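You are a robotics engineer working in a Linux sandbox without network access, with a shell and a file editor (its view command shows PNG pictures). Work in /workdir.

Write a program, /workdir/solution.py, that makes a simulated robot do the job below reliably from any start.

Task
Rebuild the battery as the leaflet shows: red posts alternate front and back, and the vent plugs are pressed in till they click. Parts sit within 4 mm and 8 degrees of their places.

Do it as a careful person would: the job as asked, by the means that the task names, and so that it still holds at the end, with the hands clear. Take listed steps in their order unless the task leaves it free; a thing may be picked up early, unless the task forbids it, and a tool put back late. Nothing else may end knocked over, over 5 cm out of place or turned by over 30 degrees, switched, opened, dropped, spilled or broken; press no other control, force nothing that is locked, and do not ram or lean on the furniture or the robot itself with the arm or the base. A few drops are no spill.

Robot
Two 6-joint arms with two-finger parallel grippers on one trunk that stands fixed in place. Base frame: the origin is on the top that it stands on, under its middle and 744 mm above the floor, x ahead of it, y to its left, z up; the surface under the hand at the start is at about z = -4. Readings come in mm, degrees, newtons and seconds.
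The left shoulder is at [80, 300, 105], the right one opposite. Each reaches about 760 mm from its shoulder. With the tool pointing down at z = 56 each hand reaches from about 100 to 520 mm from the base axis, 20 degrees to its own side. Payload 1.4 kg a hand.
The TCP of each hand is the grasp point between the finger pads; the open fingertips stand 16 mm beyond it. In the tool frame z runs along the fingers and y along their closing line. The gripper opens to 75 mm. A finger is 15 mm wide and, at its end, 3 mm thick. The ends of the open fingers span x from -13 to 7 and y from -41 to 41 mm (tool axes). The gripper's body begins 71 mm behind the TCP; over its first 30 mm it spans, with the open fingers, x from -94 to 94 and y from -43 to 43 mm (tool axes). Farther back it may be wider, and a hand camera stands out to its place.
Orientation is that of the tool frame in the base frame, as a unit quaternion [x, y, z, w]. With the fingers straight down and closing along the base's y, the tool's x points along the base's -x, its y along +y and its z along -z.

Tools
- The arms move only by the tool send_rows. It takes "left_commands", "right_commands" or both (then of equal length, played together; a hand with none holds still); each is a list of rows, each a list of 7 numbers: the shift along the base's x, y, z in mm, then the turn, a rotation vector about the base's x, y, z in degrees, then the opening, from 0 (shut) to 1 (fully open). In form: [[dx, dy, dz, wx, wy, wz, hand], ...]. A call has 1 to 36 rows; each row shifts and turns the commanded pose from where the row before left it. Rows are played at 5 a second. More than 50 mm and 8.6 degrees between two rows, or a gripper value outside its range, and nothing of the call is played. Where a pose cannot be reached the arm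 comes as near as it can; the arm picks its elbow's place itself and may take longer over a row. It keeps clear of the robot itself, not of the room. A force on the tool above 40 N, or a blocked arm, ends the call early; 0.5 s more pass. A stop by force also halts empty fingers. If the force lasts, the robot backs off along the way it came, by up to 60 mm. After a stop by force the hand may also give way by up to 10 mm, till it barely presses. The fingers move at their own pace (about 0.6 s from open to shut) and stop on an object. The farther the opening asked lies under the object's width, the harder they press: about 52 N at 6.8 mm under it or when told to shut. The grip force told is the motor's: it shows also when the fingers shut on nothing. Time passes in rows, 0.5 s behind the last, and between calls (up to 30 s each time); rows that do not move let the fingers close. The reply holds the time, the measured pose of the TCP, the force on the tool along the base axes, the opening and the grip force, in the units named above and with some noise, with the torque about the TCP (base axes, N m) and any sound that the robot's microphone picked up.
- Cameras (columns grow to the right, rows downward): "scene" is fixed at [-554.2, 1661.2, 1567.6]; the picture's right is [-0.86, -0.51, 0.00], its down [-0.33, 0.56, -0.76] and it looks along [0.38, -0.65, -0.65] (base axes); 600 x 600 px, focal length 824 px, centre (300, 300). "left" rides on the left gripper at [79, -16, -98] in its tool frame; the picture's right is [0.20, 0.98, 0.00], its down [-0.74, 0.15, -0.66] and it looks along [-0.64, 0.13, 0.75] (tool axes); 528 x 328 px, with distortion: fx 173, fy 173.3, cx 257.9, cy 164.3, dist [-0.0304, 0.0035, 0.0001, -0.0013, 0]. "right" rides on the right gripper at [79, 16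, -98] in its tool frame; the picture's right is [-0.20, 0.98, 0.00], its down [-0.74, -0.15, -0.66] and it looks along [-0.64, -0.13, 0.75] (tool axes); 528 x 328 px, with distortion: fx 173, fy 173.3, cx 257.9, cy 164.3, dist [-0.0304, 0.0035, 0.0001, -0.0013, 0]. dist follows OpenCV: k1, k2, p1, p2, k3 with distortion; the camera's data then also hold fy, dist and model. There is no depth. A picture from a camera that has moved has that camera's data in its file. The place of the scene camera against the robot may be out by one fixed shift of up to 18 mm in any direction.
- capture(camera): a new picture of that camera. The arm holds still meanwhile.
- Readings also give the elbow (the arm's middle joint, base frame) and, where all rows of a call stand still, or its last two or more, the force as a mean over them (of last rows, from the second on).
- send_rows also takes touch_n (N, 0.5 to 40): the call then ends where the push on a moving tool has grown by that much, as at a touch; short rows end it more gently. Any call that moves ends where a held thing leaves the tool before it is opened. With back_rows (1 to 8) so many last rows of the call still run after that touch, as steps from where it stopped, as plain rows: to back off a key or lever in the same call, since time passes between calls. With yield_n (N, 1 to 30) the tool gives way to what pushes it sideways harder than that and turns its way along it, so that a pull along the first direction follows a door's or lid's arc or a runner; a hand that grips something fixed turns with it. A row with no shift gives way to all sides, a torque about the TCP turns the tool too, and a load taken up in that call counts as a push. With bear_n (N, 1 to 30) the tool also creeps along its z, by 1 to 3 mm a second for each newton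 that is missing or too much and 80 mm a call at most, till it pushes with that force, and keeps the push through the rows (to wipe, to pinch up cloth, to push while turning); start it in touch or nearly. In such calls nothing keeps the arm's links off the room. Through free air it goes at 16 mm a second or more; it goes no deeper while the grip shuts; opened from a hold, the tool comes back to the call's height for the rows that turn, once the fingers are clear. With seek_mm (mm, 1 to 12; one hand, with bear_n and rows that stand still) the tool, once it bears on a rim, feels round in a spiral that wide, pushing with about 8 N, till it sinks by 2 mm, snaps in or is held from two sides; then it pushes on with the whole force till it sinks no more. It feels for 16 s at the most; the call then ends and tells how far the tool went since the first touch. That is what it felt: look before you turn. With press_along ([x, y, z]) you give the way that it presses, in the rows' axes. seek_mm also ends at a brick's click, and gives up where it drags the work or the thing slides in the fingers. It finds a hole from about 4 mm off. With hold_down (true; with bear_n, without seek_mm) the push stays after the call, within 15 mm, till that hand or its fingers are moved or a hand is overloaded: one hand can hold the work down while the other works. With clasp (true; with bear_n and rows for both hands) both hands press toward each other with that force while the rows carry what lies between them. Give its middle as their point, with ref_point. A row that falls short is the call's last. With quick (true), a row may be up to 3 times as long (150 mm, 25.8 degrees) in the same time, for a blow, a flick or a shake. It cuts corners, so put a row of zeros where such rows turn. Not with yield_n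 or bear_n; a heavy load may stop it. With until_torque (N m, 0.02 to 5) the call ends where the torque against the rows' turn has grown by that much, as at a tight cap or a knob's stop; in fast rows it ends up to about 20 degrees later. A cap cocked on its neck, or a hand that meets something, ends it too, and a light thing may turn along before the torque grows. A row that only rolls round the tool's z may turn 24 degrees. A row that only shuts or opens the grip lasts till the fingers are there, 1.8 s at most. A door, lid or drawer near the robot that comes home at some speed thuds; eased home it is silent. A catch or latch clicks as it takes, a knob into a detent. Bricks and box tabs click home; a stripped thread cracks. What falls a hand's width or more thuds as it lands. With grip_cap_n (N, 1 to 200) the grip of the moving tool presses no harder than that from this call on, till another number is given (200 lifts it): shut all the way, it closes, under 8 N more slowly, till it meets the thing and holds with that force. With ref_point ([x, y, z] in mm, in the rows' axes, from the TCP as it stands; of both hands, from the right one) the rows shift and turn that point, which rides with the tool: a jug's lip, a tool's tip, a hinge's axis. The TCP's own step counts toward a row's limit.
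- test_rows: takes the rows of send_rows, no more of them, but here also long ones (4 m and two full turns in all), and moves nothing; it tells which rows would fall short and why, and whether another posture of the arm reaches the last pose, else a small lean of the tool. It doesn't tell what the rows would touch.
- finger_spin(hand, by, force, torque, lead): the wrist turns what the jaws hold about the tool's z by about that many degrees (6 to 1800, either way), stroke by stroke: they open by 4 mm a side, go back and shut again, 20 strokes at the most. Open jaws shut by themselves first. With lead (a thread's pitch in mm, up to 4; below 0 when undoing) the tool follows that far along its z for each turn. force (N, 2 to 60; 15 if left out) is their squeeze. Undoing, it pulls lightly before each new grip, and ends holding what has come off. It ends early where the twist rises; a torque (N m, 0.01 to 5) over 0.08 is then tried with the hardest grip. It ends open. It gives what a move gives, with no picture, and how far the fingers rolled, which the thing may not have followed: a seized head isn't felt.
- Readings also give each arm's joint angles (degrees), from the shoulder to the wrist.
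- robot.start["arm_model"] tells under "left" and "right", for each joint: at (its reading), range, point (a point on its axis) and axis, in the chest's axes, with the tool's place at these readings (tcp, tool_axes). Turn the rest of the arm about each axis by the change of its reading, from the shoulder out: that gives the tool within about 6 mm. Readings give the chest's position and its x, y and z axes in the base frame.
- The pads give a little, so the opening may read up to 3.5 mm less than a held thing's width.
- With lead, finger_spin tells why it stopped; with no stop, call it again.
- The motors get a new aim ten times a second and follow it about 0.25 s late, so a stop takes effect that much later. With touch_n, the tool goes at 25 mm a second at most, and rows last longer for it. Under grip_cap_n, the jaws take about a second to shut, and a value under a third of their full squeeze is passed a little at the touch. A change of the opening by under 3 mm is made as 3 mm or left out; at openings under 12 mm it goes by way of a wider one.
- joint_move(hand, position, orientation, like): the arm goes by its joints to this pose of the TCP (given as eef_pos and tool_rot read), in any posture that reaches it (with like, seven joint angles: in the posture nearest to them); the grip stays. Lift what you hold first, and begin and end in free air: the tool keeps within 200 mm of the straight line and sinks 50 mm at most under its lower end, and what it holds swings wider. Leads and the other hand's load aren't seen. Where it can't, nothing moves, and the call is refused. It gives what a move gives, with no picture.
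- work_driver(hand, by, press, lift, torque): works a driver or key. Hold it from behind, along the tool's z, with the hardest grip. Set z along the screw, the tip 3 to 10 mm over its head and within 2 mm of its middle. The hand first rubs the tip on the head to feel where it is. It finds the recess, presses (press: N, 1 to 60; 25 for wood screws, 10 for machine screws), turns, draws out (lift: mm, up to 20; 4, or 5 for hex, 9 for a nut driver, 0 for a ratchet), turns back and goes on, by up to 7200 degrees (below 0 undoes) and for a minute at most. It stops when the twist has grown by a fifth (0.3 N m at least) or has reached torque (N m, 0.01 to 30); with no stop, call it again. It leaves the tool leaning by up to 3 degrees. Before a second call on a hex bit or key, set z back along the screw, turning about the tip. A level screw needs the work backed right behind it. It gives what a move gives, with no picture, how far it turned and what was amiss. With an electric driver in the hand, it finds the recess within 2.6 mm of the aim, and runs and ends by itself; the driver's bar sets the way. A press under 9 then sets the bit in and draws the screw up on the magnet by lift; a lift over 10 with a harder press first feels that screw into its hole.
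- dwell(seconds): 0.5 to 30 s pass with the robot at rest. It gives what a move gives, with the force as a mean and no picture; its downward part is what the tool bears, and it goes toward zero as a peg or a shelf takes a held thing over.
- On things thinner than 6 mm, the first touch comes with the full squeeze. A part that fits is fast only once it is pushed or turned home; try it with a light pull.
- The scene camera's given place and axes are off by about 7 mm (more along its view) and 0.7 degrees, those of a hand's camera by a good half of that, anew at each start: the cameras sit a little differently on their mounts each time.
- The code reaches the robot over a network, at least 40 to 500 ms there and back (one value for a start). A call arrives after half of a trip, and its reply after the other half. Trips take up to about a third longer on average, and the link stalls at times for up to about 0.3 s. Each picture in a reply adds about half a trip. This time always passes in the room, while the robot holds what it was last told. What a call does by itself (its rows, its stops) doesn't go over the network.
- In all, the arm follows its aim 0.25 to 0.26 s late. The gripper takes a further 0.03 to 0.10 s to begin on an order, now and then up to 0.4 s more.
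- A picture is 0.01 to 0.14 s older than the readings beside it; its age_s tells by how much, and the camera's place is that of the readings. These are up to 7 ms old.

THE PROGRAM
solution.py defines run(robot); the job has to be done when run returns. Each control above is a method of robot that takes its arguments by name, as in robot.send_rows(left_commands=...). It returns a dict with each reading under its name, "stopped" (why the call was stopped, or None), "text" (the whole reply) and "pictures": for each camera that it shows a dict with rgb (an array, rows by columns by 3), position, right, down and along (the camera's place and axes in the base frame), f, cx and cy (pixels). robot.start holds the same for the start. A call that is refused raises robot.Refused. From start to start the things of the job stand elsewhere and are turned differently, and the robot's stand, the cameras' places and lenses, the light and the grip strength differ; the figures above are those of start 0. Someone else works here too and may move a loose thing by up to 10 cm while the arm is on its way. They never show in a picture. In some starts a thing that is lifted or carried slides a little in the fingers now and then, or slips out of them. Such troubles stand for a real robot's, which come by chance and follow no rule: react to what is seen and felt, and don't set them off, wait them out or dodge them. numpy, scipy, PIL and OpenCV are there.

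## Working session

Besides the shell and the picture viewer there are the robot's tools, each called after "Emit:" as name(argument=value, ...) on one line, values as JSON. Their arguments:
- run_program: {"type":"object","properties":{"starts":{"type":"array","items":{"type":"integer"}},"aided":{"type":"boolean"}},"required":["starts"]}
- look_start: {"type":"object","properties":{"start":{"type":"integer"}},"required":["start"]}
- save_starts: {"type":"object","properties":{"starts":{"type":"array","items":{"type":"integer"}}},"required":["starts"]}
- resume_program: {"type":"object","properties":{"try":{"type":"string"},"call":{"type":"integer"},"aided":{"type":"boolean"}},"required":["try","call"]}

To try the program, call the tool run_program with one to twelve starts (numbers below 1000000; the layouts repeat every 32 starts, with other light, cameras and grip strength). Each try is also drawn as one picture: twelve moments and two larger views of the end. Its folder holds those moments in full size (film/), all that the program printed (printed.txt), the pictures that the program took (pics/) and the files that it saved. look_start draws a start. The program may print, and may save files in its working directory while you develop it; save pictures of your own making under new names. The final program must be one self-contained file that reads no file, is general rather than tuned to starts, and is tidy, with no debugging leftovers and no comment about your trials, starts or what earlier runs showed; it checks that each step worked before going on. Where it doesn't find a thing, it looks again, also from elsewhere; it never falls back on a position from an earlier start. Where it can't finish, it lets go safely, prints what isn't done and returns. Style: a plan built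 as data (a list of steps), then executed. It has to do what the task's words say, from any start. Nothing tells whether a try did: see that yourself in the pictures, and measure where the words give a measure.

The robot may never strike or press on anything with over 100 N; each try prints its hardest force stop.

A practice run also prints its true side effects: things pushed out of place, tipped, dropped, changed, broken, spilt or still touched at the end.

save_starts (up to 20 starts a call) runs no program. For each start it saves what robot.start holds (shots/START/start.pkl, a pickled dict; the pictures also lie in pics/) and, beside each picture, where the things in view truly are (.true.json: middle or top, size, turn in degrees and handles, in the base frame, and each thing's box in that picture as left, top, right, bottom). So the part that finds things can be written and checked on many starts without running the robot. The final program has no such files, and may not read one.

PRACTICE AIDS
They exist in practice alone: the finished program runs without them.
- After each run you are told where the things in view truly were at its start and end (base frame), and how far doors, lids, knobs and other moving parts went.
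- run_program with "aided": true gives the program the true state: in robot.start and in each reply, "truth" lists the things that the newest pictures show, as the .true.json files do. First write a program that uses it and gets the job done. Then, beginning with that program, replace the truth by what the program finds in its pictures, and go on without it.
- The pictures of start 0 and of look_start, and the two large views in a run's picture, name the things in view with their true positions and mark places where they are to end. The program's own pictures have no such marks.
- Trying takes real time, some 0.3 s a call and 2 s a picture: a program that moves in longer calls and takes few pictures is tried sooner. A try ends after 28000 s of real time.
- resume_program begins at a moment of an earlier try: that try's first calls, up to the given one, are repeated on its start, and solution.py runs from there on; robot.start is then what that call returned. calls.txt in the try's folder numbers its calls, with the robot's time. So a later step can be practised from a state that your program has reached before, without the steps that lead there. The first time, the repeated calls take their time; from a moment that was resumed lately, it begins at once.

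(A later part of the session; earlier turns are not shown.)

```bash
cd /workdir/dev; cat src/h_*.py
```

```text
# --------------------------------------------------------------------------------------------------
# Choosing grips and routes
# --------------------------------------------------------------------------------------------------


@dataclass(eq=False)
class Grip:
    """A way to hold a part: the tool's pose in the part's axes when it is taken and when it is put
    down, and the opening before and in the hold. The poses differ where the part turns in the fingers."""
    tool: np.ndarray
    final: np.ndarray
    opening: float
    width: float
    cost: float
    hinged: bool


def pinches(point, closings, tilts, depths, width, spare, cost=0.0, lean=0.0, twist=0.0, hinged=False):
    """Grips at a point of a part. The fingers close along lines of these headings, are tilted so far
    from the part's top and reach so deep beyond the point; the first depth is the best. Shutting them
    takes out any lean and twists the part; a hinged part can then tilt further between them."""
    def tool(closing, askew, tilt, depth):
        return pose(turn(2, closing - 90.0) @ turn(0, askew) @ turn(1, tilt) @ TOOL_DOWN, point) @ shift(z=depth - FINGER[0, 0])

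    return [Grip(tool(closing + flip, lean, tilt, depth), tool(closing + flip + twist, 0.0, final, depth),
                 width + spare, width, cost + 1.5 * rank + abs(tilt - final) / 20.0, hinged)
            for closing in closings for flip in (0.0, 180.0) for rank, depth in enumerate(depths) for tilt in tilts
            for final in ({np.clip(tilt, -most, most) for most in (0.0, 25.0, 50.0)} if hinged else [tilt])]


def fan(widest, step):
    return np.arange(-widest, min(widest + 1.0, 180.0), step)


def pack_grips():
    """A pack is held firmly by its faces, or as in a hinge by its posts."""
    grips = pinches((0, 0, 6), [0], fan(60, 10), (8, 3), 23.0, 16.0)
    grips += pinches((0, 0, -22), [0], fan(180, 20), (8,), 23.0, 16.0, 2.0)
    for height, cost in ((40, 4.0), (34, 6.0), (46, 6.0)):
        grips += pinches((0, 0, height), [90], fan(150, 10), (8, 5), 59.0, 13.0, cost, hinged=True)
    for side in (-1, 1):
        grips += pinches((0, 22 * side, 6), [0], fan(120, 15), (8,), 23.0, 16.0, 2.5)
        for skew in fan(45, 15):
            for height, cost in ((40, 8.0), (34, 10.0)):
                grips += pinches((0, POST_OFFSET * side, height), [90 + skew], fan(150, 15), (7,), 9.0, 12.0,
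                                 cost + abs(skew) / 10, hinged=True)
    return grips


def lid_grips():
    grips = pinches((0, 0, 7), [0], fan(50, 10), (3.5, 1.5, -0.5), 46.0, 8.0)
    for x in CELLS[2:4]:
        grips += pinches((x, 0, 7), ROUND[2:7], fan(50, 10), (3.5, 1.5, -0.5), 17.0, 8.0, 2.0)
    return grips


def link_grips():
    grips = pinches((0, 0, 0), [0], fan(180, 10), (4, 1.5, -1), 45.0, 9.0)
    for side in (-1, 1):
        for top in (0, 180):
            ring = (side * PITCH / 2, 0, 0)
            grips += pinches(ring, [76, 90, 104], top + fan(40, 10), (4, 1.5, -1), 16.0, 9.0, 2.0)
            for twist in (-20, 20):
                grips += pinches(ring, [90 - 1.9 * twist], top + fan(40, 10), (4, 1.5), 16.0, 9.0, 9.0, twist=twist)
            for lean in (-15, 15):
                grips += pinches(ring, [75, 90, 105], top + fan(30, 15), (2, 0), 16.0, 9.0, 9.0, lean)
    return grips


def round_grips(height, depths):
    grips = pinches((0, 0, height), ROUND[:1], fan(180, 7.5), depths, 17.8, 9.0)
    grips += pinches((0, 0, height), ROUND[1:], fan(180, 15), depths, 17.8, 9.0)
    for lean in (-20, 20):
        grips += pinches((0, 0, height), ROUND, fan(180, 15), depths[1:], 17.8, 11.0, 9.0, lean)
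    return grips


def unhindered(shape, grips):
    """The grips in which the part itself is not in the gripper's way."""
    hulls = {width: gripper_hull(width + 1.0) for width in {(grip.width + grip.opening) / 2 for grip in grips}}
    return [grip for grip in grips for hull in [hulls[(grip.width + grip.opening) / 2]]
            if (shape.distance(apply(grip.tool, hull[:, :3])) > np.maximum(hull[:, 3] - 6.0, 0.3)).all()]


ROUND = np.arange(0.0, 180.0, 22.5)
GRIPS = {PACK: unhindered(PACK, pack_grips()), LINK: unhindered(LINK, link_grips()), LID: unhindered(LID, lid_grips()),
         PLUG: round_grips(4.2, (4.5, 2, -0.5)), COVER: round_grips(3.0, (7, 4, 0))}
ANY_TURN = pose(turn(2, np.arange(0.0, 360.0, 22.5)))
SYMMETRIES = {PACK: ANY_TURN[:1], LID: ANY_TURN[::8], PLUG: ANY_TURN, COVER: ANY_TURN,
              LINK: np.vstack([ANY_TURN[::8], ANY_TURN[::8] @ pose(turn(0, 180.0))])}
RELAY_TILTS = {PACK: (0,), LID: (0,), LINK: (0, 180, 25, -25, 155, -155), PLUG: (0, 90, 115), COVER: (0, 90, 115)}
LIFT = 35.0


def arm_room(world, arm, joints, hull, without):
    """The room that the arm and the hull (points in tool axes, and the room they need) have to spare."""
    tools, balls = arm.tool_at(joints), arm.calibration.links(joints)
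    points, outer = apply(tools, hull[:, :3]), np.flatnonzero(hull[:, 3] > 10.0)[::2]
    room = (norm(points[:, outer, None] - balls[:, None, :7:2]).min(2) - np.minimum(hull[outer, 3], 20.0)).min(1) - 35.0
    points, wanted = np.concatenate([points, balls[:, 10:]], 1), np.append(hull[:, 3], [LINK_RADIUS] * (balls.shape[1] - 10))
    beside = (norm(points[..., :2] - arm_base(arm.hand)[:2] * [1, -1]) - wanted).min(1) - 52.0
    return np.minimum(world.room(points, wanted, without), np.minimum(room, beside))


def posture_costs(arm, tools, tops, openings):
    """How awkward it is to hold the tool so and to raise it to the tops; infinite where that can't be done."""
    tilt, margin = angle_between(tools[..., :3, 2], -UP), np.full(tools.shape[:-2], 8.0)
    able, openings = (tilt < 76.0) & (np.abs(tools[..., 2, 1]) < 0.72), np.broadcast_to(openings, tilt.shape)
    for poses in (tools, tops):
        joints = arm.joints_for(poses[able])
        margin[able] = np.min([joint_margin(joints), fold_margin(arm.hand, joints, openings[able]), margin[able]], 0)
        able &= margin > 1.5
    return np.where(able, (tilt / 25.0) ** 2 + 0.25 * (8.0 - margin), np.inf)


def crowding_costs(world, arm, tools, tops, openings, without):
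    """How tight it is for the gripper at these poses and on its way up from them; infinite where it won't fit."""
    costs = np.zeros(len(tools))
    for opening in set(openings):
        which = np.flatnonzero(np.equal(openings, opening))
        _, first, same = np.unique(np.round(tools[which].reshape(-1, 16), 2) + 0.0, True, True, axis=0)
        room, hull = np.full(len(first), 10.0), gripper_hull(opening)
        lows, ways = tools[which[first]], difference(tops[which[first]], tools[which[first]])
        for share in (0.0, 0.3, 1.0):
            free = np.flatnonzero(room > -world.SQUEEZE)
            for batch in (free[k:k + 200] for k in range(0, len(free), 200)):
                joints = arm.joints_for(nudged(lows[batch], share * ways[batch]))
                room[batch] = np.minimum(room[batch], arm_room(world, arm, joints, hull, without))
        cost = 4.0 / (1.0 + np.maximum(room, 0.0)) - 5.0 * np.minimum(room, 0.0)
        costs[which] = np.where(room > -world.SQUEEZE, cost, np.inf)[same.ravel()]
    return costs


@dataclass
class Move:
    """One part taken from where it is to a goal, in one grip. It enters the goal over the last entry mm.
    While it is off the ground, origin is where it came from."""
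    cost: float
    thing: Thing
    arm: Arm
    grip: Grip
    goal: np.ndarray
    entry: float
    origin: np.ndarray = None


class Planner:
    """Finds the moves that are open for one thing."""

    def __init__(self, world, arms, thing, ignored=(), hinged=False):
        self.world, self.thing, self.without, self.starts = world, thing, (thing, *ignored), []
        self.tipping = hinged and lies(thing)
        every = np.array([grip for grip in GRIPS[thing.shape] if grip.hinged == hinged
                          and (self.tipping or not hinged or np.array_equal(grip.tool, grip.final))])
        poses, openings = thing.pose @ np.array([grip.tool for grip in every]), np.array([grip.opening for grip in every])
        for arm in arms:
            able = np.isfinite(posture_costs(arm, poses, poses, openings))
            if able.any():
                self._add_starts(arm, every[able], poses[able], openings[able])

    def _add_starts(self, arm, grips, tools, openings):
        tops = arm.eased(lifted(tools, LIFT), openings, 1.6)
        costs = posture_costs(arm, tools, tops, openings) + 0.1 * norm(difference(tops, lifted(tools, LIFT)))
        costs += [grip.cost for grip in grips]
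        for hand, tool in self.thing.failures:
            steps = difference(tools, tool)
            costs += 1.0 + 8.0 * (hand == arm.hand) * ramp(-norm(steps[:, 3:]) - norm(steps[:, :3]), -50.0, -5.0)
        able = np.isfinite(costs)
        costs[able] += crowding_costs(self.world, arm, tools[able], tops[able], openings[able], self.without)
        able = costs < costs.min() + 18.0
        if able.any():
            self.starts.append((arm, grips[able], costs[able]))

    def moves(self, goals, entry, checks):
        """The best move of each arm to each of these poses, best first."""
        found = []
        for arm, grips, start_costs in self.starts:
            finals = np.array([grip.final for grip in grips])
            short = release_height(self.thing.shape, finals, entry)
            rises, widths = np.maximum(entry + 14.0 - short, 25.0), np.array([grip.width + 5.0 for grip in grips])
            start_costs = start_costs + np.where(short < 42.0, 0.05 * short, np.inf)
            for batch in np.array_split(goals, len(goals) * len(grips) // 8000 + 1):
                tools = lifted(batch[:, None] @ finals, short)
                tops = lifted(tools, rises)
                costs = start_costs + (2.0 if entry else 1.0) * posture_costs(arm, tools, tops, widths)
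                goal, grip = np.nonzero(np.isfinite(costs) & (np.argsort(np.argsort(costs, 1), 1) < checks))
                costs = costs[goal, grip] + crowding_costs(self.world, arm, tools[goal, grip], tops[goal, grip], widths[grip],
                                                           self.without)
                for k in set(goal[np.isfinite(costs)]):
                    best = np.argmin(np.where(goal == k, costs, np.inf))
                    found.append(Move(costs[best], self.thing, arm, grips[grip[best]], batch[k], entry))
        return sorted(found, key=lambda move: move.cost)


def release_height(shape, grips, entry):
    """How far above its seat a part is let go: the fingers don't fit into a cell beside a pack."""
    tips = apply(grips, [(x, 0.0, FINGER[0, 0]) for x in FINGER[0, 1:3]])[..., 2].min(-1)
    return np.maximum(PACK_DEPTH + 2.5 - tips, 0.0) * (shape is PACK and entry > 0)


def elbow_room(world, thing, points):
    """How far points on the bench (... x 3) are from everything but the thing."""
    room = world.distance(points).astype(float)
    for other in world.things:
        if other is not thing:
            local = apply(inv(other.pose), points + 9.0 * UP)
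            room = np.minimum(room, norm(local - np.clip(local, other.shape.low, other.shape.high)))
    return room


def resting_poses(world, thing, rest, near, count=8):
    """Poses in which the thing can be put down on the bare bench in this way, on a few spots near a point."""
    spots = np.mgrid[130:480:20, -520:640:20, 0:1].reshape(3, -1).T.astype(float)
    spots = spots[np.min([norm(spots - arm_base(hand) * [1, 1, 0]) for hand in SIDE], 0) > 170.0]
    room = elbow_room(world, thing, spots)
    costs, found = np.where(room > thing.shape.high[:2].min() + 14.0, norm(spots - near) - 4.0 * room, np.inf), []
    turns, outline = turn(2, np.arange(0.0, 360.0, 30.0)) @ rest, lattice(thing.shape.low, thing.shape.high, 20.0)
    while len(found) < count and np.isfinite(costs.min()):
        spot = spots[np.argmin(costs)]
        poses = pose(turns, spot - UP * (thing.shape.edges[:, :3] @ rest[2]).min())
        poses = poses[elbow_room(world, thing, apply(poses, outline) * [1, 1, 0]).min(1) > 12.0]
        found += [poses] * bool(len(poses))
        costs[norm(spots - spot) < (70.0 if len(poses) else 25.0)] = np.inf
    return np.vstack(found + [np.zeros((0, 4, 4))])


def tilt_to_go(shape, rot):
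    tilt = angle_between(rot[:3, 2], UP)
    return min(tilt, 180.0 - tilt) if shape is LINK else tilt


def lies(pack):
    return tilt_to_go(PACK, pack.pose) > 20.0


def foot_of(pack):
    """A frame, in the pack's axes, at the lowest corner of its foot."""
    corners = np.array([(x, y, PACK.low[2]) for x in (-10.3, 10.3) for y in (-37.8, 37.8)])
    return pose(place=corners[np.argmin(corners @ pack.pose[2, :3])])


def stood_up(pack, drag):
    """A lying pack's pose once its foot is drawn so far toward its posts and it is tipped onto it."""
    foot, length = foot_of(pack), pack.pose[:3, 2]
    step = np.append(drag * length * [1, 1, 0], unit(np.cross(length, UP)) * angle_between(length, UP))
    return nudged(pack.pose @ foot, step) @ inv(foot)


def relays(world, planner, seat):
    """A few good moves that put the thing down on the bench, no further from upright than it is now.
    A small part that is let go aslant tips onto its nearest face."""
    thing = planner.thing
    if planner.tipping and (thing.pose @ foot_of(thing))[2, 3] < 14.0 and len(thing.failures) < 3:
        moves = planner.moves(np.array([stood_up(thing, drag) for drag in (28.0, 50.0)]), 0.0, 60)
        yield from moves
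        if moves:
            return
    for rest in (turn(0, tilt) for tilt in RELAY_TILTS[thing.shape]):
        if tilt_to_go(thing.shape, rest) < tilt_to_go(thing.shape, thing.pose) + 10.0:
            moves = planner.moves(resting_poses(world, thing, rest, 0.7 * seat[:3, 3] + 0.3 * thing.place), 0.0, 6)
            for _ in range(8):
                if moves:
                    yield moves[0]
                    steps = difference(np.array([move.goal for move in moves]), moves[0].goal)
                    moves = [move for move, step in zip(moves, steps) if norm(step * [1, 1, 1, 2, 2, 2]) > 110.0]


def next_move(world, arms, things, seat, entry):
    """The move that takes one of the things to the seat, or else one after which it can be gripped anew."""
    shape = things[0].shape
    seats, planners = seat @ SYMMETRIES[shape], []
    checks, best, total = 300 // len(seats), None, np.inf
    for thing in things:
        if total > 7.0:
            planners.append(Planner(world, arms, thing))
            for move in planners[-1].moves(seats, entry, checks)[:1]:
                if move.cost < total:
                    best, total = move, move.cost
    if total > 18.0 and shape is PACK:
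        planners += [Planner(world, arms, thing, hinged=True) for thing in things]
    for planner in planners:
        for move in relays(world, planner, seat) if total > 18.0 and planner.starts else ():
            if move.cost + 9.0 < total:
                onward = Planner(world, arms, Thing(shape, move.goal), [move.thing]).moves(seats, entry, checks // 3)
                detour = 30.0 + 0.3 * tilt_to_go(shape, move.goal) + 0.05 * norm(move.goal[:3, 3] - seat[:3, 3])
                cost = move.cost + 3.0 + min([detour] + [each.cost for each in onward])
                if cost < total:
                    best, total = move, cost
    return best


def visible_share(arm, tool, thing, others):
    """How much of the thing's near side the camera sees from this pose of the tool."""
    eye, skin = (tool @ arm.calibration.mount)[:3, 3], thing.shape.skin[::len(thing.shape.skin) // 60 + 1]
    points = apply(thing.pose, skin[:, :3])
    points = np.vstack([eye, points[np.sum((eye - points) * (skin[:, 3:6] @ thing.pose[:3, :3].T), 1) > 0.0]])
    hidden = np.zeros(len(points) - 1, bool)
    for other in [Thing(gripper_shape(arm.opening), tool), *others]:
        if norm(other.place - thing.place) < 250.0:
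            local = apply(inv(other.pose), points)
            hidden |= other.shape.hides(local[0], local[1:])
    end_on = ramp(abs(unit(eye - thing.place) @ thing.pose[:3, 2]), 0.0, 0.75) if thing.shape is COVER else 1.0
    return (1.0 - hidden.mean()) * end_on


def viewpoint(world, arm, thing, wished):
    """A pose of the tool from which the camera sees the thing well: the wished one if that will do."""
    others = [other for other in world.things if other is not thing]
    best, least = wished, 40.0 * (0.7 - visible_share(arm, wished, thing, others))
    if least > 0.0:
        rots = (turn(2, np.arange(0.0, 360.0, 30.0))[:, None] @ turn(1, [0.0, 25.0, -25.0]) @ TOOL_DOWN).reshape(-1, 3, 3)
        tools = arm.eased(np.vstack([pose(rots, wished[:3, 3] + height * UP) for height in (10.0, 90.0)]), arm.opening, 2.0)
        costs = 0.3 * posture_costs(arm, tools, tools, arm.opening) + 0.01 * norm(difference(tools, wished))
        costs += crowding_costs(world, arm, tools, lifted(tools, -8.0), [arm.opening] * len(tools), ())
        for tool, cost in zip(tools[costs < 12.0], costs[costs < 12.0]):
            cost += 40.0 * (0.7 - visible_share(arm, tool, thing, others))
            if cost < least:
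                best, least = tool, cost
    return best


def route(world, arm, end, hull, without):
    """A path from where the arm is to these joint readings, raised as far as it takes to keep clear."""
    hull = hull + [0.0, 0.0, 0.0, 10.0]

    def leg(*stops):
        path = np.vstack([joint_line(a, b, 16.0) for a, b in zip(stops, stops[1:])])
        unfolded = 12.0 * fold_margin(arm.hand, path, max(arm.opening, arm.width)) - 15.0
        room = np.minimum(arm_room(world, arm, path, hull, without), unfolded)
        return len(path) + 0.15 * np.sum((10.0 - room) ** 2), list(stops)

    def higher(joints, height):
        return np.clip(arm.near(lifted(arm.tool_at(joints), height)), JOINT_LOW, JOINT_HIGH) if height else joints

    def climb(joints, share):
        options = (higher(joints, height) for height in (0.0, 45.0, 100.0))
        return [leg(joints, via, via + share * (HIGH - via) * [0, 1, 1, 1, 1, 0]) for via in options]

    best = (np.inf, None)
    for share in (0.0, 0.3, 0.6, 1.0):
        descents = climb(end, share)
        for up, first in climb(arm.aim, share):
            for down, last in descents:
                if up + down + len(joint_line(first[-1], last[-1], 16.0)) < best[0]:
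                    best = min(best, (up + down + leg(first[-1], last[-1])[0], first + last[::-1]), key=lambda each: each[0])
    stops = best[1]
    return np.vstack([joint_line(a, b) for a, b in zip(stops, stops[1:]) if norm(a - b) > 0.2] + [end])
```

```bash
cd /workdir/dev; cat src/j_*.py src/k_*.py
```

```text
# --------------------------------------------------------------------------------------------------
# Keeping track of the bench
# --------------------------------------------------------------------------------------------------

SURVEY = np.array([[yaw, -25, 95, 86, 25, -110] for yaw in np.linspace(68, -90, 8)]
                  + [[yaw, 15, 55, 84, 25, -110] for yaw in np.linspace(-68, 48, 6)]
                  + [[25, 5, 75, 86, 0, -65], [-5, 12, 70, 80, -12, -25], [-32, 0, 80, 86, 12, 15], [15, 5, 76, 86, 8, 55]]
                  + [[yaw, 15, 55, 84, -25, 110] for yaw in np.linspace(68, -48, 6)]
                  + [[yaw, -25, 95, 86, -25, 110] for yaw in np.linspace(-68, 90, 8)], float)
PARKED = np.array([0.0, 0.0, 80.0, 80.0, 0.0, 0.0])
SURE = 0.5


def swung_out(arm, joints, degrees):
    return joints + np.eye(6)[0] * degrees * SIDE[arm.hand]


def settled(thing):
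    """The thing's pose with a slight tilt taken for noise; a round part's x axis is made level."""
    rot = thing.pose[:3, :3]
    upward = rot[:, np.argmax(np.abs(rot[2]))]
    upward = upward * np.sign(upward[2])
    if angle_between(upward, UP) < 2.0 + 130.0 / thing.shape.radius:
        rot = from_rotvec(unit(np.cross(upward, UP)) * angle_between(upward, UP)) @ rot
    if thing.shape in (PLUG, COVER):
        level = unit(np.cross(UP, rot[:, 2]) + [1e-6, 0.0, 0.0])
        rot = np.column_stack([level, np.cross(rot[:, 2], level), rot[:, 2]])
    return pose(rot, thing.place)


class Bench:
    """The robot at its bench: moves the arms clear of everything and knows where the parts are."""

    def __init__(self, robot):
        self.robot, self.arms = robot, [Arm(robot, hand) for hand in SIDE]
        self.arms[1].partner, self.arms[0].partner = self.arms
        self.things, self.fixed, self.stations, self.world = [], [], {}, None
        self.expected, self.unfinished, self.unclear = None, None, None

    @property
    def case(self):
        return self.fixed[0]

    def loose(self, shape):
        return [thing for thing in self.things if thing.shape is shape and thing not in self.fixed]

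    def others(self, *things):
        return [other for other in self.things if other not in things]

    def look(self, arm):
        view = View(arm.hand, self.robot.capture(camera=arm.hand)["pictures"][arm.hand], arm.calibration, arm.load)
        arm.light = view.light = arm.light if view.light is None else view.light
        self.mask(view, arm, [each.joints for each in self.arms])
        return view

    def mask(self, view, arm, postures):
        balls = np.vstack([each.calibration.links(joints) for each, joints in zip(self.arms, postures)])
        mask_robot(view, view.pose @ inv(arm.calibration.mount), arm.width, balls)

    def travel(self, arm, joints, carried=None):
        if joint_margin(joints) < -6.0:
            raise Mishap("it is out of reach")
        hull = gripper_hull(max(arm.opening, arm.width))
        if carried:
            skin = apply(arm.held, lattice(carried.shape.low, carried.shape.high, 25.0))
            hull = np.vstack([hull, np.column_stack([skin, np.full(len(skin), 3.0)])])
        arm.regain_command()
        arm.play(route(self.world, arm, joints, hull, [carried]))

    def park(self, but=None):
        for arm in self.arms:
            if arm is not but and norm(arm.aim - swung_out(arm, PARKED, 75.0)) > 1.0:
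                self.travel(arm, swung_out(arm, PARKED, 75.0))

    def sweep(self, stations):
        """New pictures from these stations, each an arm and the number of a survey pose."""
        views = []
        for arm in self.arms:
            arm.regain_command()
        for number in sorted({number for _, number in stations}):
            paths = {arm: joint_line(arm.aim, swung_out(arm, SURVEY[number], 16.0), 42.0) for arm in self.arms}
            play_together({arm: np.vstack([path, path[-1]]) for arm, path in paths.items()})
            for arm in self.arms:
                if (arm, number) in stations:
                    self.stations[arm, number] = self.look(arm)
                    views.append(self.stations[arm, number])
        return views

    def survey(self):
        """Looks over the whole bench; the first time, that also calibrates the arms."""
        if self.world:
            self.park()
        else:
            play_together({arm: joint_line(arm.aim, swung_out(arm, PARKED, 16.0)) for arm in self.arms})
        views = self.sweep([(arm, number) for arm in self.arms for number in range(len(SURVEY))])
        if not self.world:
            calibrate(views, {arm.hand: arm.calibration for arm in self.arms})
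            for (arm, number), view in self.stations.items():
                self.mask(view, arm, [swung_out(each, SURVEY[number], 16.0) for each in self.arms])
        self.take_stock(views, AREA)
        self.world = World(self.things, obstacle_heights(Votes(views, AREA, 150.0, self.things)))

    def look_around(self, place):
        """Looks anew at the surroundings of a place."""
        self.park()
        telling = nearest_views(self.stations.values(), place * [1, 1, 0] + 40.0 * UP, 14)
        views = self.sweep([station for station, view in self.stations.items() if view in telling])
        self.take_stock(views, np.clip(place[:2] + [[-180.0], [180.0]], *AREA))

    def take_stock(self, views, area):
        """Forgets the parts in the area that the views don't bear out, and searches it for missing ones."""
        for thing in self.others(*self.fixed):
            if (thing.place[:2] > area[0] + 30.0).all() and (thing.place[:2] < area[1] - 30.0).all():
                others = self.others(thing)
                seen = refined(thing, nearest_views(views, thing.place, 8, others), others, 0.6)
                trace('  recheck', NAME[thing.shape], thing.place, seen.score)  #DEV
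                if seen.score < SURE:
                    self.things.remove(thing)
                else:
                    thing.pose = settled(seen)
        self.look_in_seat(views)
        for shapes in ((CASE, LID, PACK), (PLUG, COVER, LINK)):
            trusted = [thing.shape for thing in self.things if len(thing.failures) < 3 or thing in self.fixed]
            missing = {shape: KINDS[shape].count - trusted.count(shape) for shape in shapes}
            if max(missing.values()) > 0:
                self.add_parts(Votes(views, area, 132.0, self.things), views, missing)
        self.fixed = self.fixed or self.loose(CASE)

    def look_in_seat(self, views):
        """A part that has gone missing may have dropped into the seat that it was meant for."""
        seated = self.expected
        if seated and sum(thing.shape is seated.shape for thing in self.things) < KINDS[seated.shape].count:
            seen = refined(seated, nearest_views(views, seated.place + 30.0 * UP, 8), self.things, 0.6)
            trace('  in seat?', seen.score, difference(seen.pose, seated.pose))  #DEV
            if seen.score > SURE + 0.1 and not any(overlap(seen, other) for other in self.things if other.shape is seen.shape):
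                self.things.append(seen)

    def add_parts(self, votes, views, missing):
        for shape, count in missing.items():
            for thing in find_parts(votes, views, shape, count, self.things)[:count] if count > 0 else ():
                trace('  found', NAME[shape], thing.place, angle_between(thing.pose[:3, 2], UP), thing.score, miss(thing))  #DEV
                if thing.score > SURE or shape is CASE:
                    self.things.append(Thing(shape, settled(thing), thing.score))


# --------------------------------------------------------------------------------------------------
# Handling the parts
# --------------------------------------------------------------------------------------------------

ATTEMPTS, SURVEYS, HINGE_SQUEEZE = 18, 3, 20.0
MASSES = {PACK: 0.5, LID: 0.1}
PUSHES = {PLUG: 36.0, COVER: 24.0}
TAPS = np.array([(0.0, 0.0), (1.0, 0.0), (-0.5, 0.9), (-0.5, -0.9)])


def inspect(bench, arm, thing):
    """The thing as a close look shows it, with a low score if it isn't there."""
    views, others, lean = [bench.look(arm)], bench.others(thing), 1.0 + 40.0 / thing.shape.radius
    seen = search(thing, views, [3.0, 3.0, 0.8, lean, lean, 4.0], others, starts=4)
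    seen.score *= min(1.0, 0.3 + colour_match(seen, views, others))
    trace(' look', seen.score, difference(seen.pose, thing.pose), miss(seen)); snap('look', views[0], [seen])  #DEV
    return right_way_up(seen, views, others)


def approach(bench, move):
    """Goes over the part and corrects its pose; tells whether the move still suits it."""
    arm, thing = move.arm, move.thing
    bench.park(but=arm)
    arm.opening, arm.bias = move.grip.opening, np.zeros(6)
    above = lifted(thing.pose @ move.grip.tool, LIFT)
    outlook = viewpoint(bench.world, arm, thing, above)
    bench.travel(arm, arm.near(outlook))
    seen = inspect(bench, arm, thing)
    if seen.score < SURE:
        raise Mishap("it is not where it was")
    moved = norm(apply(settled(seen), thing.shape.skin[:, :3]) - apply(thing.pose, thing.shape.skin[:, :3])).max()
    thing.pose = settled(seen)
    if moved < 6.0 and outlook is not above:
        bench.travel(arm, arm.near(lifted(thing.pose @ move.grip.tool, LIFT)))
    return moved < 6.0


def grasp(move, newtons):
    arm, tool = move.arm, move.thing.pose @ move.grip.tool
    arm.settle(lifted(tool, 20.0), 1.5)
    if norm(arm.miss[:3]) > 5.0:
        raise Mishap("the hand is held up above it")
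    arm.creep(tool, 6.0)
    trace(' at grasp', -arm.miss)  #DEV
    if 1.5 < norm(arm.miss[:3]) < 7.0:
        arm.bias += 0.7 * (arm.aim - arm.joints)
        arm.creep(tool, 6.0)
        trace(' at grasp', -arm.miss)  #DEV
    if norm(difference(arm.tool, tool)[:3]) > 4.5:
        raise Mishap("the fingers don't get round it")
    arm.grip(0.0, newtons)
    trace(' width', arm.width, -arm.miss, arm.robot.last[arm.hand + '_grip_force'])  #DEV
    if not -4.0 < arm.width - move.grip.width < 2.5:
        raise Mishap("the fingers did not close on it")
    arm.held, arm.clicked = inv(arm.tool) @ tool @ inv(move.grip.final), False


def let_go(arm, spare, rise):
    arm.load = 0.0
    arm.grip(arm.width + spare)
    arm.bias = np.zeros(6)
    arm.play(arm.line(lifted(arm.target, rise), 12.0))


def measure_held(bench, move, doubt):
    """Takes a picture and corrects how the part sits in the fingers; returns the picture."""
    arm, thing = move.arm, move.thing
    view = bench.look(arm)
    tool, unmasked = arm.tool_at(view.joints), copy(view)
    unmasked.clear, gripper = np.ones_like(view.clear), [Thing(gripper_shape(arm.width), tool)]
    spread = np.kron(np.eye(2), tool[:3, :3]) @ np.diag([1.5, 1.5, 1.5, 1.5, 6.0 if move.grip.hinged else 2.5, 2.5])
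    for scale in (doubt, 2.5):
        seen = search(Thing(thing.shape, tool @ arm.held), [unmasked], scale * spread, gripper)
        trace(' held', seen.score, difference(inv(tool) @ seen.pose, arm.held), miss(seen), arm.width); snap('held', unmasked, [seen])  #DEV
        if seen.score > 0.47:
            arm.held, thing.pose = inv(tool) @ seen.pose, seen.pose
            return view
    raise Mishap("it doesn't sit right in the fingers")


def sighted_goal(bench, view, move):
    """The move's goal, corrected by where this view shows the battery."""
    base = [thing for thing in bench.fixed if thing.shape in (CASE, LID)][-1]
    spread = [2.5, 2.5, 1.5, 0.5, 0.5, 1.0] if base.shape is LID else [2.0, 2.0, 0.3, 0.2, 0.2, 0.6]
    seen = fit(base, [view], spread, bench.others(base))
    trace(' base', seen.score, difference(seen.pose, base.pose))  #DEV
    return pose(turn(2, difference(seen.pose, base.pose)[5]) @ move.goal[:3, :3], (seen.pose @ inv(base.pose) @ move.goal)[:3, 3])


def lower(move, tool):
    """Lowers the held part into its seat and pushes it home; tells whether it went in."""
    arm, shape, entry = move.arm, move.thing.shape, move.entry
    arm.settle(lifted(tool, entry + 6.0), 0.8)
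    for height in [entry - 10.0] * (entry > 20.0) + [release_height(shape, inv(arm.held), entry) - 1.0]:
        arm.creep(lifted(tool, height), 3.0 if height > entry - 30.0 else 8.0)
        trace(' lowered', height, difference(arm.tool @ arm.held, lifted(tool, height) @ arm.held))  #DEV
        if (arm.tool @ arm.held - arm.target @ arm.held)[2, 3] > 6.0 + 4.0 * (shape is COVER):
            return False
    if shape in PUSHES and not arm.clicked:
        arm.press(PUSHES[shape])
    return arm.clicked or shape is not PLUG


def insert(bench, move):
    """Takes the held part to its seat and sets it in, aiming anew where it catches."""
    arm, entry = move.arm, move.entry
    measure_held(bench, move, 1.0)
    bench.travel(arm, arm.near(lifted(move.goal @ inv(arm.held), entry + 18.0)), move.thing)
    goal = move.goal
    for tap in TAPS:
        arm.settle(lifted(goal @ inv(arm.held), entry + 10.0), 2.5)
        goal = sighted_goal(bench, measure_held(bench, move, 0.6), move)
        if lower(move, shift(*(tap * (1.3 + 0.015 * entry))) @ goal @ inv(arm.held)):
            return
    raise Mishap("it doesn't go in")


def check_seat(bench, move):
    """Looks at the part that was just set in, and notes where it truly is."""
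    thing, view = move.thing, bench.look(move.arm)
    goal = sighted_goal(bench, view, move)
    seen = search(Thing(thing.shape, goal), [view], [1.2, 1.2, 3.0, 2.0, 2.0, 2.0], bench.others(thing), starts=4)
    trace(' after', seen.score, difference(seen.pose, goal), miss(thing), move.arm.clicked); snap('after', view, [seen])  #DEV
    if seen.score < SURE:
        bench.things.remove(thing)
        raise Mishap("it is not where it was put")
    thing.pose = move.goal @ inv(goal) @ seen.pose


def put_down(bench, move, goal):
    """Sets the held part on the bench."""
    arm = move.arm
    above = lifted(goal @ inv(arm.held), 25.0)
    bench.travel(arm, arm.near(above), move.thing)
    arm.settle(above, 4.0)
    with suppress(Mishap):
        measure_held(bench, move, 1.0)
    arm.play(arm.line(lifted(goal @ inv(arm.held), 15.0), 8.0))
    arm.creep(lifted(goal @ inv(arm.held), -1.0), 4.0)
    move.thing.pose = goal
    trace(' put down', -arm.miss, miss(move.thing))  #DEV


def tip_up(move, standing):
    """Tips a lying pack onto its foot by the posts: it first turns between the fingers, then with them."""
    arm, pack, foot = move.arm, move.thing, foot_of(move.thing)
    shares = np.linspace(0.0, 1.0, 29)[1:, None]
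    step, slip = difference(standing @ foot, pack.pose @ foot), difference(move.grip.final, move.grip.tool)
    packs = nudged(pack.pose @ foot, np.hstack([ramp(shares, 0.05, 0.4) * step[:3], shares * step[3:]])) @ inv(foot)
    grips = nudged(move.grip.tool, ramp(shares, 0.0, np.clip(norm(slip[3:]) / norm(step[3:]), 0.1, 1.0)) * slip)
    arm.play(unbroken(arm.aim, arm.near(lifted(packs @ grips, -3.0 * ramp(shares[:, 0], 0.3, 0.8)))))
    arm.creep(arm.target, 4.0)
    pack.pose = standing
    trace(' tipped', slip, -arm.miss, arm.width, miss(pack))  #DEV


def carry(bench, move):
    """Takes the part to its goal and lets it go there."""
    arm, thing = move.arm, move.thing
    tipping = move.grip.hinged and lies(thing)
    in_place = tipping and norm(move.goal[:3, 3] - stood_up(thing, 0.0)[:3, 3]) < 51.0
    grasp(move, HINGE_SQUEEZE if in_place else 200.0)
    if tipping:
        tip_up(move, move.goal if in_place else stood_up(thing, 28.0))
    if not in_place:
        arm.load, move.origin = MASSES.get(thing.shape, 0.0), thing.pose
        path = arm.line(lifted(arm.target, LIFT), 10.0)
        arm.play(np.vstack([path, path[-1]]))
        if move.entry:
            insert(bench, move)
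        else:
            put_down(bench, move, move.goal)
    thing.pose, move.origin = move.goal, None
    let_go(arm, 6.0 if move.entry else move.grip.opening - move.grip.width, max(LIFT, move.entry - 30.0))
    if move.entry and not arm.clicked:
        check_seat(bench, move)
    elif not move.entry and tilt_to_go(thing.shape, move.goal) > 1.0:
        bench.things.remove(thing)
        bench.unclear = thing.place


def recover(bench):
    """After a mishap: puts back what the hand still carries, lets go and withdraws the hand."""
    move = bench.unfinished
    if move:
        arm, origin, move.origin = move.arm, move.origin, None
        if arm.holding and origin is not None:
            arm.play(arm.line(lifted(arm.target, 25.0), 12.0))
            put_down(bench, move, origin)
        else:
            bench.unclear = arm.tool[:3, 3]
        let_go(arm, 8.0 * arm.holding, LIFT)
        bench.unfinished = None


def in_seat(thing, seat):
    steps = difference(thing.pose, seat @ SYMMETRIES[thing.shape])
    turned = norm(steps[:, 3:5]) + np.abs(steps[:, 5]) * (thing.shape not in (PLUG, COVER))
    return norm(steps[0, :2]) < 3.2 and -6.0 < steps[0, 2] < 2.8 and turned.min() < 8.0


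def advance(bench, step, patience):
    """Makes one move toward the step's end; tells whether there was one to make."""
    seat = bench.case.pose @ step.seat
    bench.expected = Thing(step.shape, seat)
    parts = [thing for thing in bench.loose(step.shape) if len(thing.failures) < patience]
    parts.sort(key=lambda thing: (len(thing.failures), norm(thing.place - seat[:3, 3])))
    move = parts and next_move(bench.world, bench.arms, parts, seat, step.entry)
    if move:
        bench.unfinished, tool = move, move.thing.pose @ move.grip.tool
        trace('==', step.name, move.arm.hand, move.thing.place, 'w%d' % move.grip.width, 'tilt %d>%d' % (angle_between(tool[:3, 2], -UP), angle_between((move.goal @ move.grip.final)[:3, 2], -UP)), move.cost, 'SEAT' if move.entry else 'posts' if move.grip.hinged else 'relay', 'part %d>%d' % (angle_between(move.thing.pose[:3, 2], UP), angle_between(move.goal[:3, 2], UP)))  #DEV
        move.thing.failures.append((move.arm.hand, tool))
        if approach(bench, move):
            carry(bench, move)
        move.thing.failures.pop()
        bench.unfinished = None
    return bool(move)


def seated_part(bench, step):
    """The part that sits in the step's seat as it should, if any."""
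    if bench.fixed and (not step.clicks or any(arm.clicked for arm in bench.arms)):
        return next((thing for thing in bench.loose(step.shape) if in_seat(thing, bench.case.pose @ step.seat)), None)
    return None


def carry_out(bench, step):
    """Works at one step of the plan; tells whether its part is in its seat in the end."""
    surveys = 0
    for arm in bench.arms:
        arm.clicked = False
    for _ in range(ATTEMPTS):
        try:
            recover(bench)
            if bench.unclear is not None:
                bench.look_around(bench.unclear)
                bench.unclear = None
            part = seated_part(bench, step)
            if part:
                part.pose = bench.case.pose @ step.seat
                bench.fixed.append(part)
                return True
            if not (bench.fixed and advance(bench, step, 4 + 2 * surveys)):
                surveys += 1
                if surveys > SURVEYS:
                    break
                bench.survey()
        except (Mishap, bench.robot.Refused, np.linalg.LinAlgError) as mishap:
            print(f"{step.name}: {mishap}")
            trace('MISHAP', mishap)  #DEV
    return False


def withdraw(bench):
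    """Empties the hands and takes them clear of the work."""
    for _ in range(3):
        with suppress(Mishap, bench.robot.Refused):
            recover(bench)
            if bench.world:
                bench.park()
            return


def run(robot):
    bench, plan = Bench(robot), build_plan()
    while plan and carry_out(bench, plan[0]):
        trace('DONE', plan[0].name); dump(bench)  #DEV
        plan.pop(0)
    withdraw(bench)
    print("Not done: " + ", ".join(step.name for step in plan) if plan else "The battery is rebuilt.")
```

```bash
cd /workdir/dev; cat harness.py x3.py q7.py q14.py ed.py sn.py; ls; ls cache* 2>/dev/null | head -40
```

```text
import pickle, time, os, sys, re, traceback, resource
np.set_printoptions(precision=1, suppress=True, linewidth=220, floatmode='fixed')
NAME={PACK:'pack',LID:'lid',LINK:'link',PLUG:'plug',COVER:'cover',CASE:'case'}; BYNAME={v:k for k,v in NAME.items()}
LOG=[None]; GT=[None]; PAIRS=[]
def trace(*a):
    L=LOG[0]
    with open('trace.txt','a') as f: print('%d/%d t%.0f'%(L.n,L.pics,L.clock),*[('%.2f'%x if isinstance(x,float) else x) for x in a],file=f)
def miss(t):
    """truth minus belief"""
    G=np.eye(4) if GT[0] is None else GT[0]
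    c=[(norm(d),d,x) for x in LOG[0].truth if NAME[t.shape] in x['name'] and 'blue' not in x['name'] for d in [apply(inv(G),[x['centre']])[0]-t.place]]
    if not c: return ''
    _,d,x=min(c,key=lambda e:e[0]); return 'T%s t%d/%d'%(d,x['tilt'],angle_between(t.pose[:3,2],UP)) if _<60 else ''
class Logged:
    def __init__(s, robot):
        s.r=robot; s.start=robot.start; s.Refused=robot.Refused; s.f=open('log.pkl','wb'); s.n=0; s.pics=0; s.put('start',{},robot.start); s.clock=0; LOG[0]=s; s.truth=[]
    def put(s,name,kw,r):
        r=dict(r); r['pictures']={c:{k:v for k,v in p.items() if k!='rgb'} for c,p in r.get('pictures',{}).items()}
        pickle.dump((name,kw,r),s.f); s.f.flush()
    def __getattr__(s,name):
        def call(**kw):
            if s.n>LIMIT: raise KeyboardInterrupt
            r=getattr(s.r,name)(**kw); s.n+=1; s.pics+=name=='capture'; s.put(name,kw,r); s.clock=r.get('clock',s.clock); s.truth=r.get('truth') or s.truth
            if name!='capture': s.last=r
            for line in r.get('text','').splitlines():
                if any(w in line.lower() for w in ('sound','heard','click','thud','short','microph')): trace('TEXT',line[:160])
            return r
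        return call
def snap(tag,view,things):
    L=LOG[0]
    with open('snaps.pkl','ab') as f: pickle.dump((tag,L.pics,view.pose,view.focal,view.centre,view.distortion,np.packbits(view.clear),[(NAME[t.shape],t.pose,t.score) for t in things]),f)
def dump(bench):
    with open('state.pkl','ab') as f: pickle.dump((LOG[0].n,LOG[0].pics,{a.hand:a.calibration.errors for a in bench.arms},[(NAME[t.shape],t.pose,t.score,t.failures,t in bench.fixed) for t in bench.things]),f)
    np.save('H.npy',bench.world.heights.astype(np.float16))
def cached(bench):
    s=int(re.search(r'start(\d+)',os.getcwd()).group(1)); d='/workdir/runs/%s_start%d'%('009' if s==16 else '011',s)
    Ps,err,GT[0]=pickle.load(open(d+'/cal.pkl','rb'))
    for a in bench.arms: a.calibration.errors=err[a.hand]
    th=[Thing(BYNAME[n],p,sc) for n,p,sc in pickle.load(open(d+'/things.pkl','rb')) if sc>.5 or n=='case']
    for t in th: t.pose=settled(t)
    bench.things+=th; bench.fixed=th[:1]; bench.world=World(bench.things,np.load(d+'/H.npy'))
    for k,P in enumerate(Ps):
        a=bench.arms[k%2]; v=View(a.hand,bench.robot.start['pictures'][a.hand],a.calibration,0.); v.pose=P; bench.mask(v,a,[b.joints for b in bench.arms]); bench.stations[a,k//2]=v
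    play_together({a:joint_line(a.aim,swung_out(a,PARKED,16.)) for a in bench.arms}); return s
LIMIT=800; ATTEMPTS=9; SURVEYS=1
def run(robot):
    robot=Logged(robot); bench=Bench(robot); s=cached(bench); plan=build_plan()
    try:
        while plan and carry_out(bench, plan[0]): trace('DONE',plan.pop(0).name); dump(bench)
        withdraw(bench)
    except BaseException: trace(traceback.format_exc())
    dump(bench); print('left',len(plan),'cpu %.0f'%time.process_time(),'MB',resource.getrusage(0).ru_maxrss//1024)
from dl import *
class FR:
    def __init__(s,d): s.start=readlog(d)[0][2]
for s in map(int,sys.argv[1:]):
  Ps,err,G=pickle.load(open(DS[s]+'/cal.pkl','rb')); r=FR(DS[s]); arms=[Arm(r,h) for h in SIDE]
  for a in arms: a.calibration.errors=err[a.hand]
  th=[t for t in things_of(s) if t.score>.45]; t0=time.time(); W=World(th,np.load(DS[s]+'/H.npy')); case=th[0]; loose=th[1:]; o='== %d'%s
  for t in loose: t.pose=settled(t)
  for st in build_plan():
    seat=case.pose@st.seat; t0=time.time(); o+=' '
    for k in range(5):
        c=sorted([t for t in loose if t.shape is st.shape],key=lambda t:norm(t.place-case.place))
        if not c: o+='none'; break
        m=next_move(W,arms,c,seat,st.entry)
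        if m is None: t=c[0]; o+='FAIL%s(%d)%s'%(NAME[t.shape],angle_between(t.pose[:3,2],UP),t.place.round()); t.pose=seat; loose.remove(t); break
        t=m.thing
        if m.cost>12 or not m.entry or k: o+='%s(%d)%s%d:%d>%d/%.0f'%(NAME[t.shape][:2],angle_between(t.pose[:3,2],UP),m.arm.hand[0],m.grip.width,angle_between((t.pose@m.grip.tool)[:3,2],-UP),angle_between((m.goal@m.grip.final)[:3,2],-UP),m.cost)
        else: o+='.'
        t.pose=m.goal
        if m.entry: loose.remove(t); break
        if t.shape in (PLUG,COVER,LINK):
            a=angle_between(t.pose[:3,2],UP); t.pose=pose(from_rotvec(unit(np.cross(UP,t.pose[:3,2]))*(round(a/90)*90-a))@t.pose[:3,:3],t.place); t.pose[2,3]-=apply(t.pose,t.shape.edges[:,:3])[:,2].min()
        t.pose=settled(t); o+='+'
    if time.time()-t0>4: o+='[%.0fs]'%(time.time()-t0)
  print(o,flush=True)
from dl import *
class FR:
    def __init__(s,d): s.start=readlog(d)[0][2]
def setup(s):
  Ps,err,G=pickle.load(open(DS[s]+'/cal.pkl','rb')); r=FR(DS[s]); arms=[Arm(r,h) for h in SIDE]
  for a in arms: a.calibration.errors=err[a.hand]
  th=[t for t in things_of(s) if t.score>.45]
  for t in th: t.pose=settled(t)
  return arms,th,World(th,np.load(DS[s]+'/H.npy'))
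def sub(f,a,b,n=1):
    import glob
    f=f if '/' in f or '.' in f else glob.glob('/workdir/dev/src/'+f+'_*.py')[0]
    s=open(f).read(); assert a in s,(f,a); open(f,'w').write(s.replace(a,b,n))
def cut(f,a,b,new):
    """replace from the start of a up to (not including) b"""
    import glob
    f=f if '/' in f or '.' in f else glob.glob('/workdir/dev/src/'+f+'_*.py')[0]
    s=open(f).read(); i=s.index(a); j=s.index(b,i+1) if b else len(s); open(f,'w').write(s[:i]+new+s[j:])
from dl import *
d=glob.glob('/workdir/runs/'+sys.argv[1])[0]; lo,hi=int(sys.argv[2]),int(sys.argv[3]); full=len(sys.argv)>4
f=open(d+'/snaps.pkl','rb'); ims=[];lab=[]
fs=sorted(glob.glob(d+'/pics/*.png'),key=lambda f:int(f.split('/')[-1].split('_')[0])); fs=[f for f in fs if '/000_' not in f]
while True:
    try: tag,n,P,fo,c,di,cl,th=pickle.load(f)
    except EOFError: break
    if not lo<=n<=hi: continue
    v=View.__new__(View); v.pose,v.focal,v.centre,v.distortion=P,fo,c,di; v.rgb=cv2.imread(fs[n-1])[...,::-1].copy(); v.clear=np.unpackbits(cl).reshape(328,528)
    T=[Thing(BYNAME[a],b,s) for a,b,s in th]
    ims.append(overlay(v,T,600,False) if full else overlay(v,T,300,pad=22)); lab.append('%d %s '%(n,tag)+' '.join('%.2f'%t.score for t in T[:2]))
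mont(ims,'/workdir/view/a.png',3 if full else 6,1,lab)
dl.py
e1.py
ed.py
harness.py
mont.py
o1
o2
old
q1.py
q10.py
q11.py
q12.py
q13.py
q14.py
q15.py
q16.py
q17.py
q18.py
q19.py
q2.py
q20.py
q21.py
q22.py
q23.py
q24.py
q25.py
q26.py
q27.py
q28.py
q3.py
q4.py
q5.py
q6.py
q7.py
q8.py
q9.py
sn.py
src
surv.py
x1.py
x2.py
x3.py
x4.py
```

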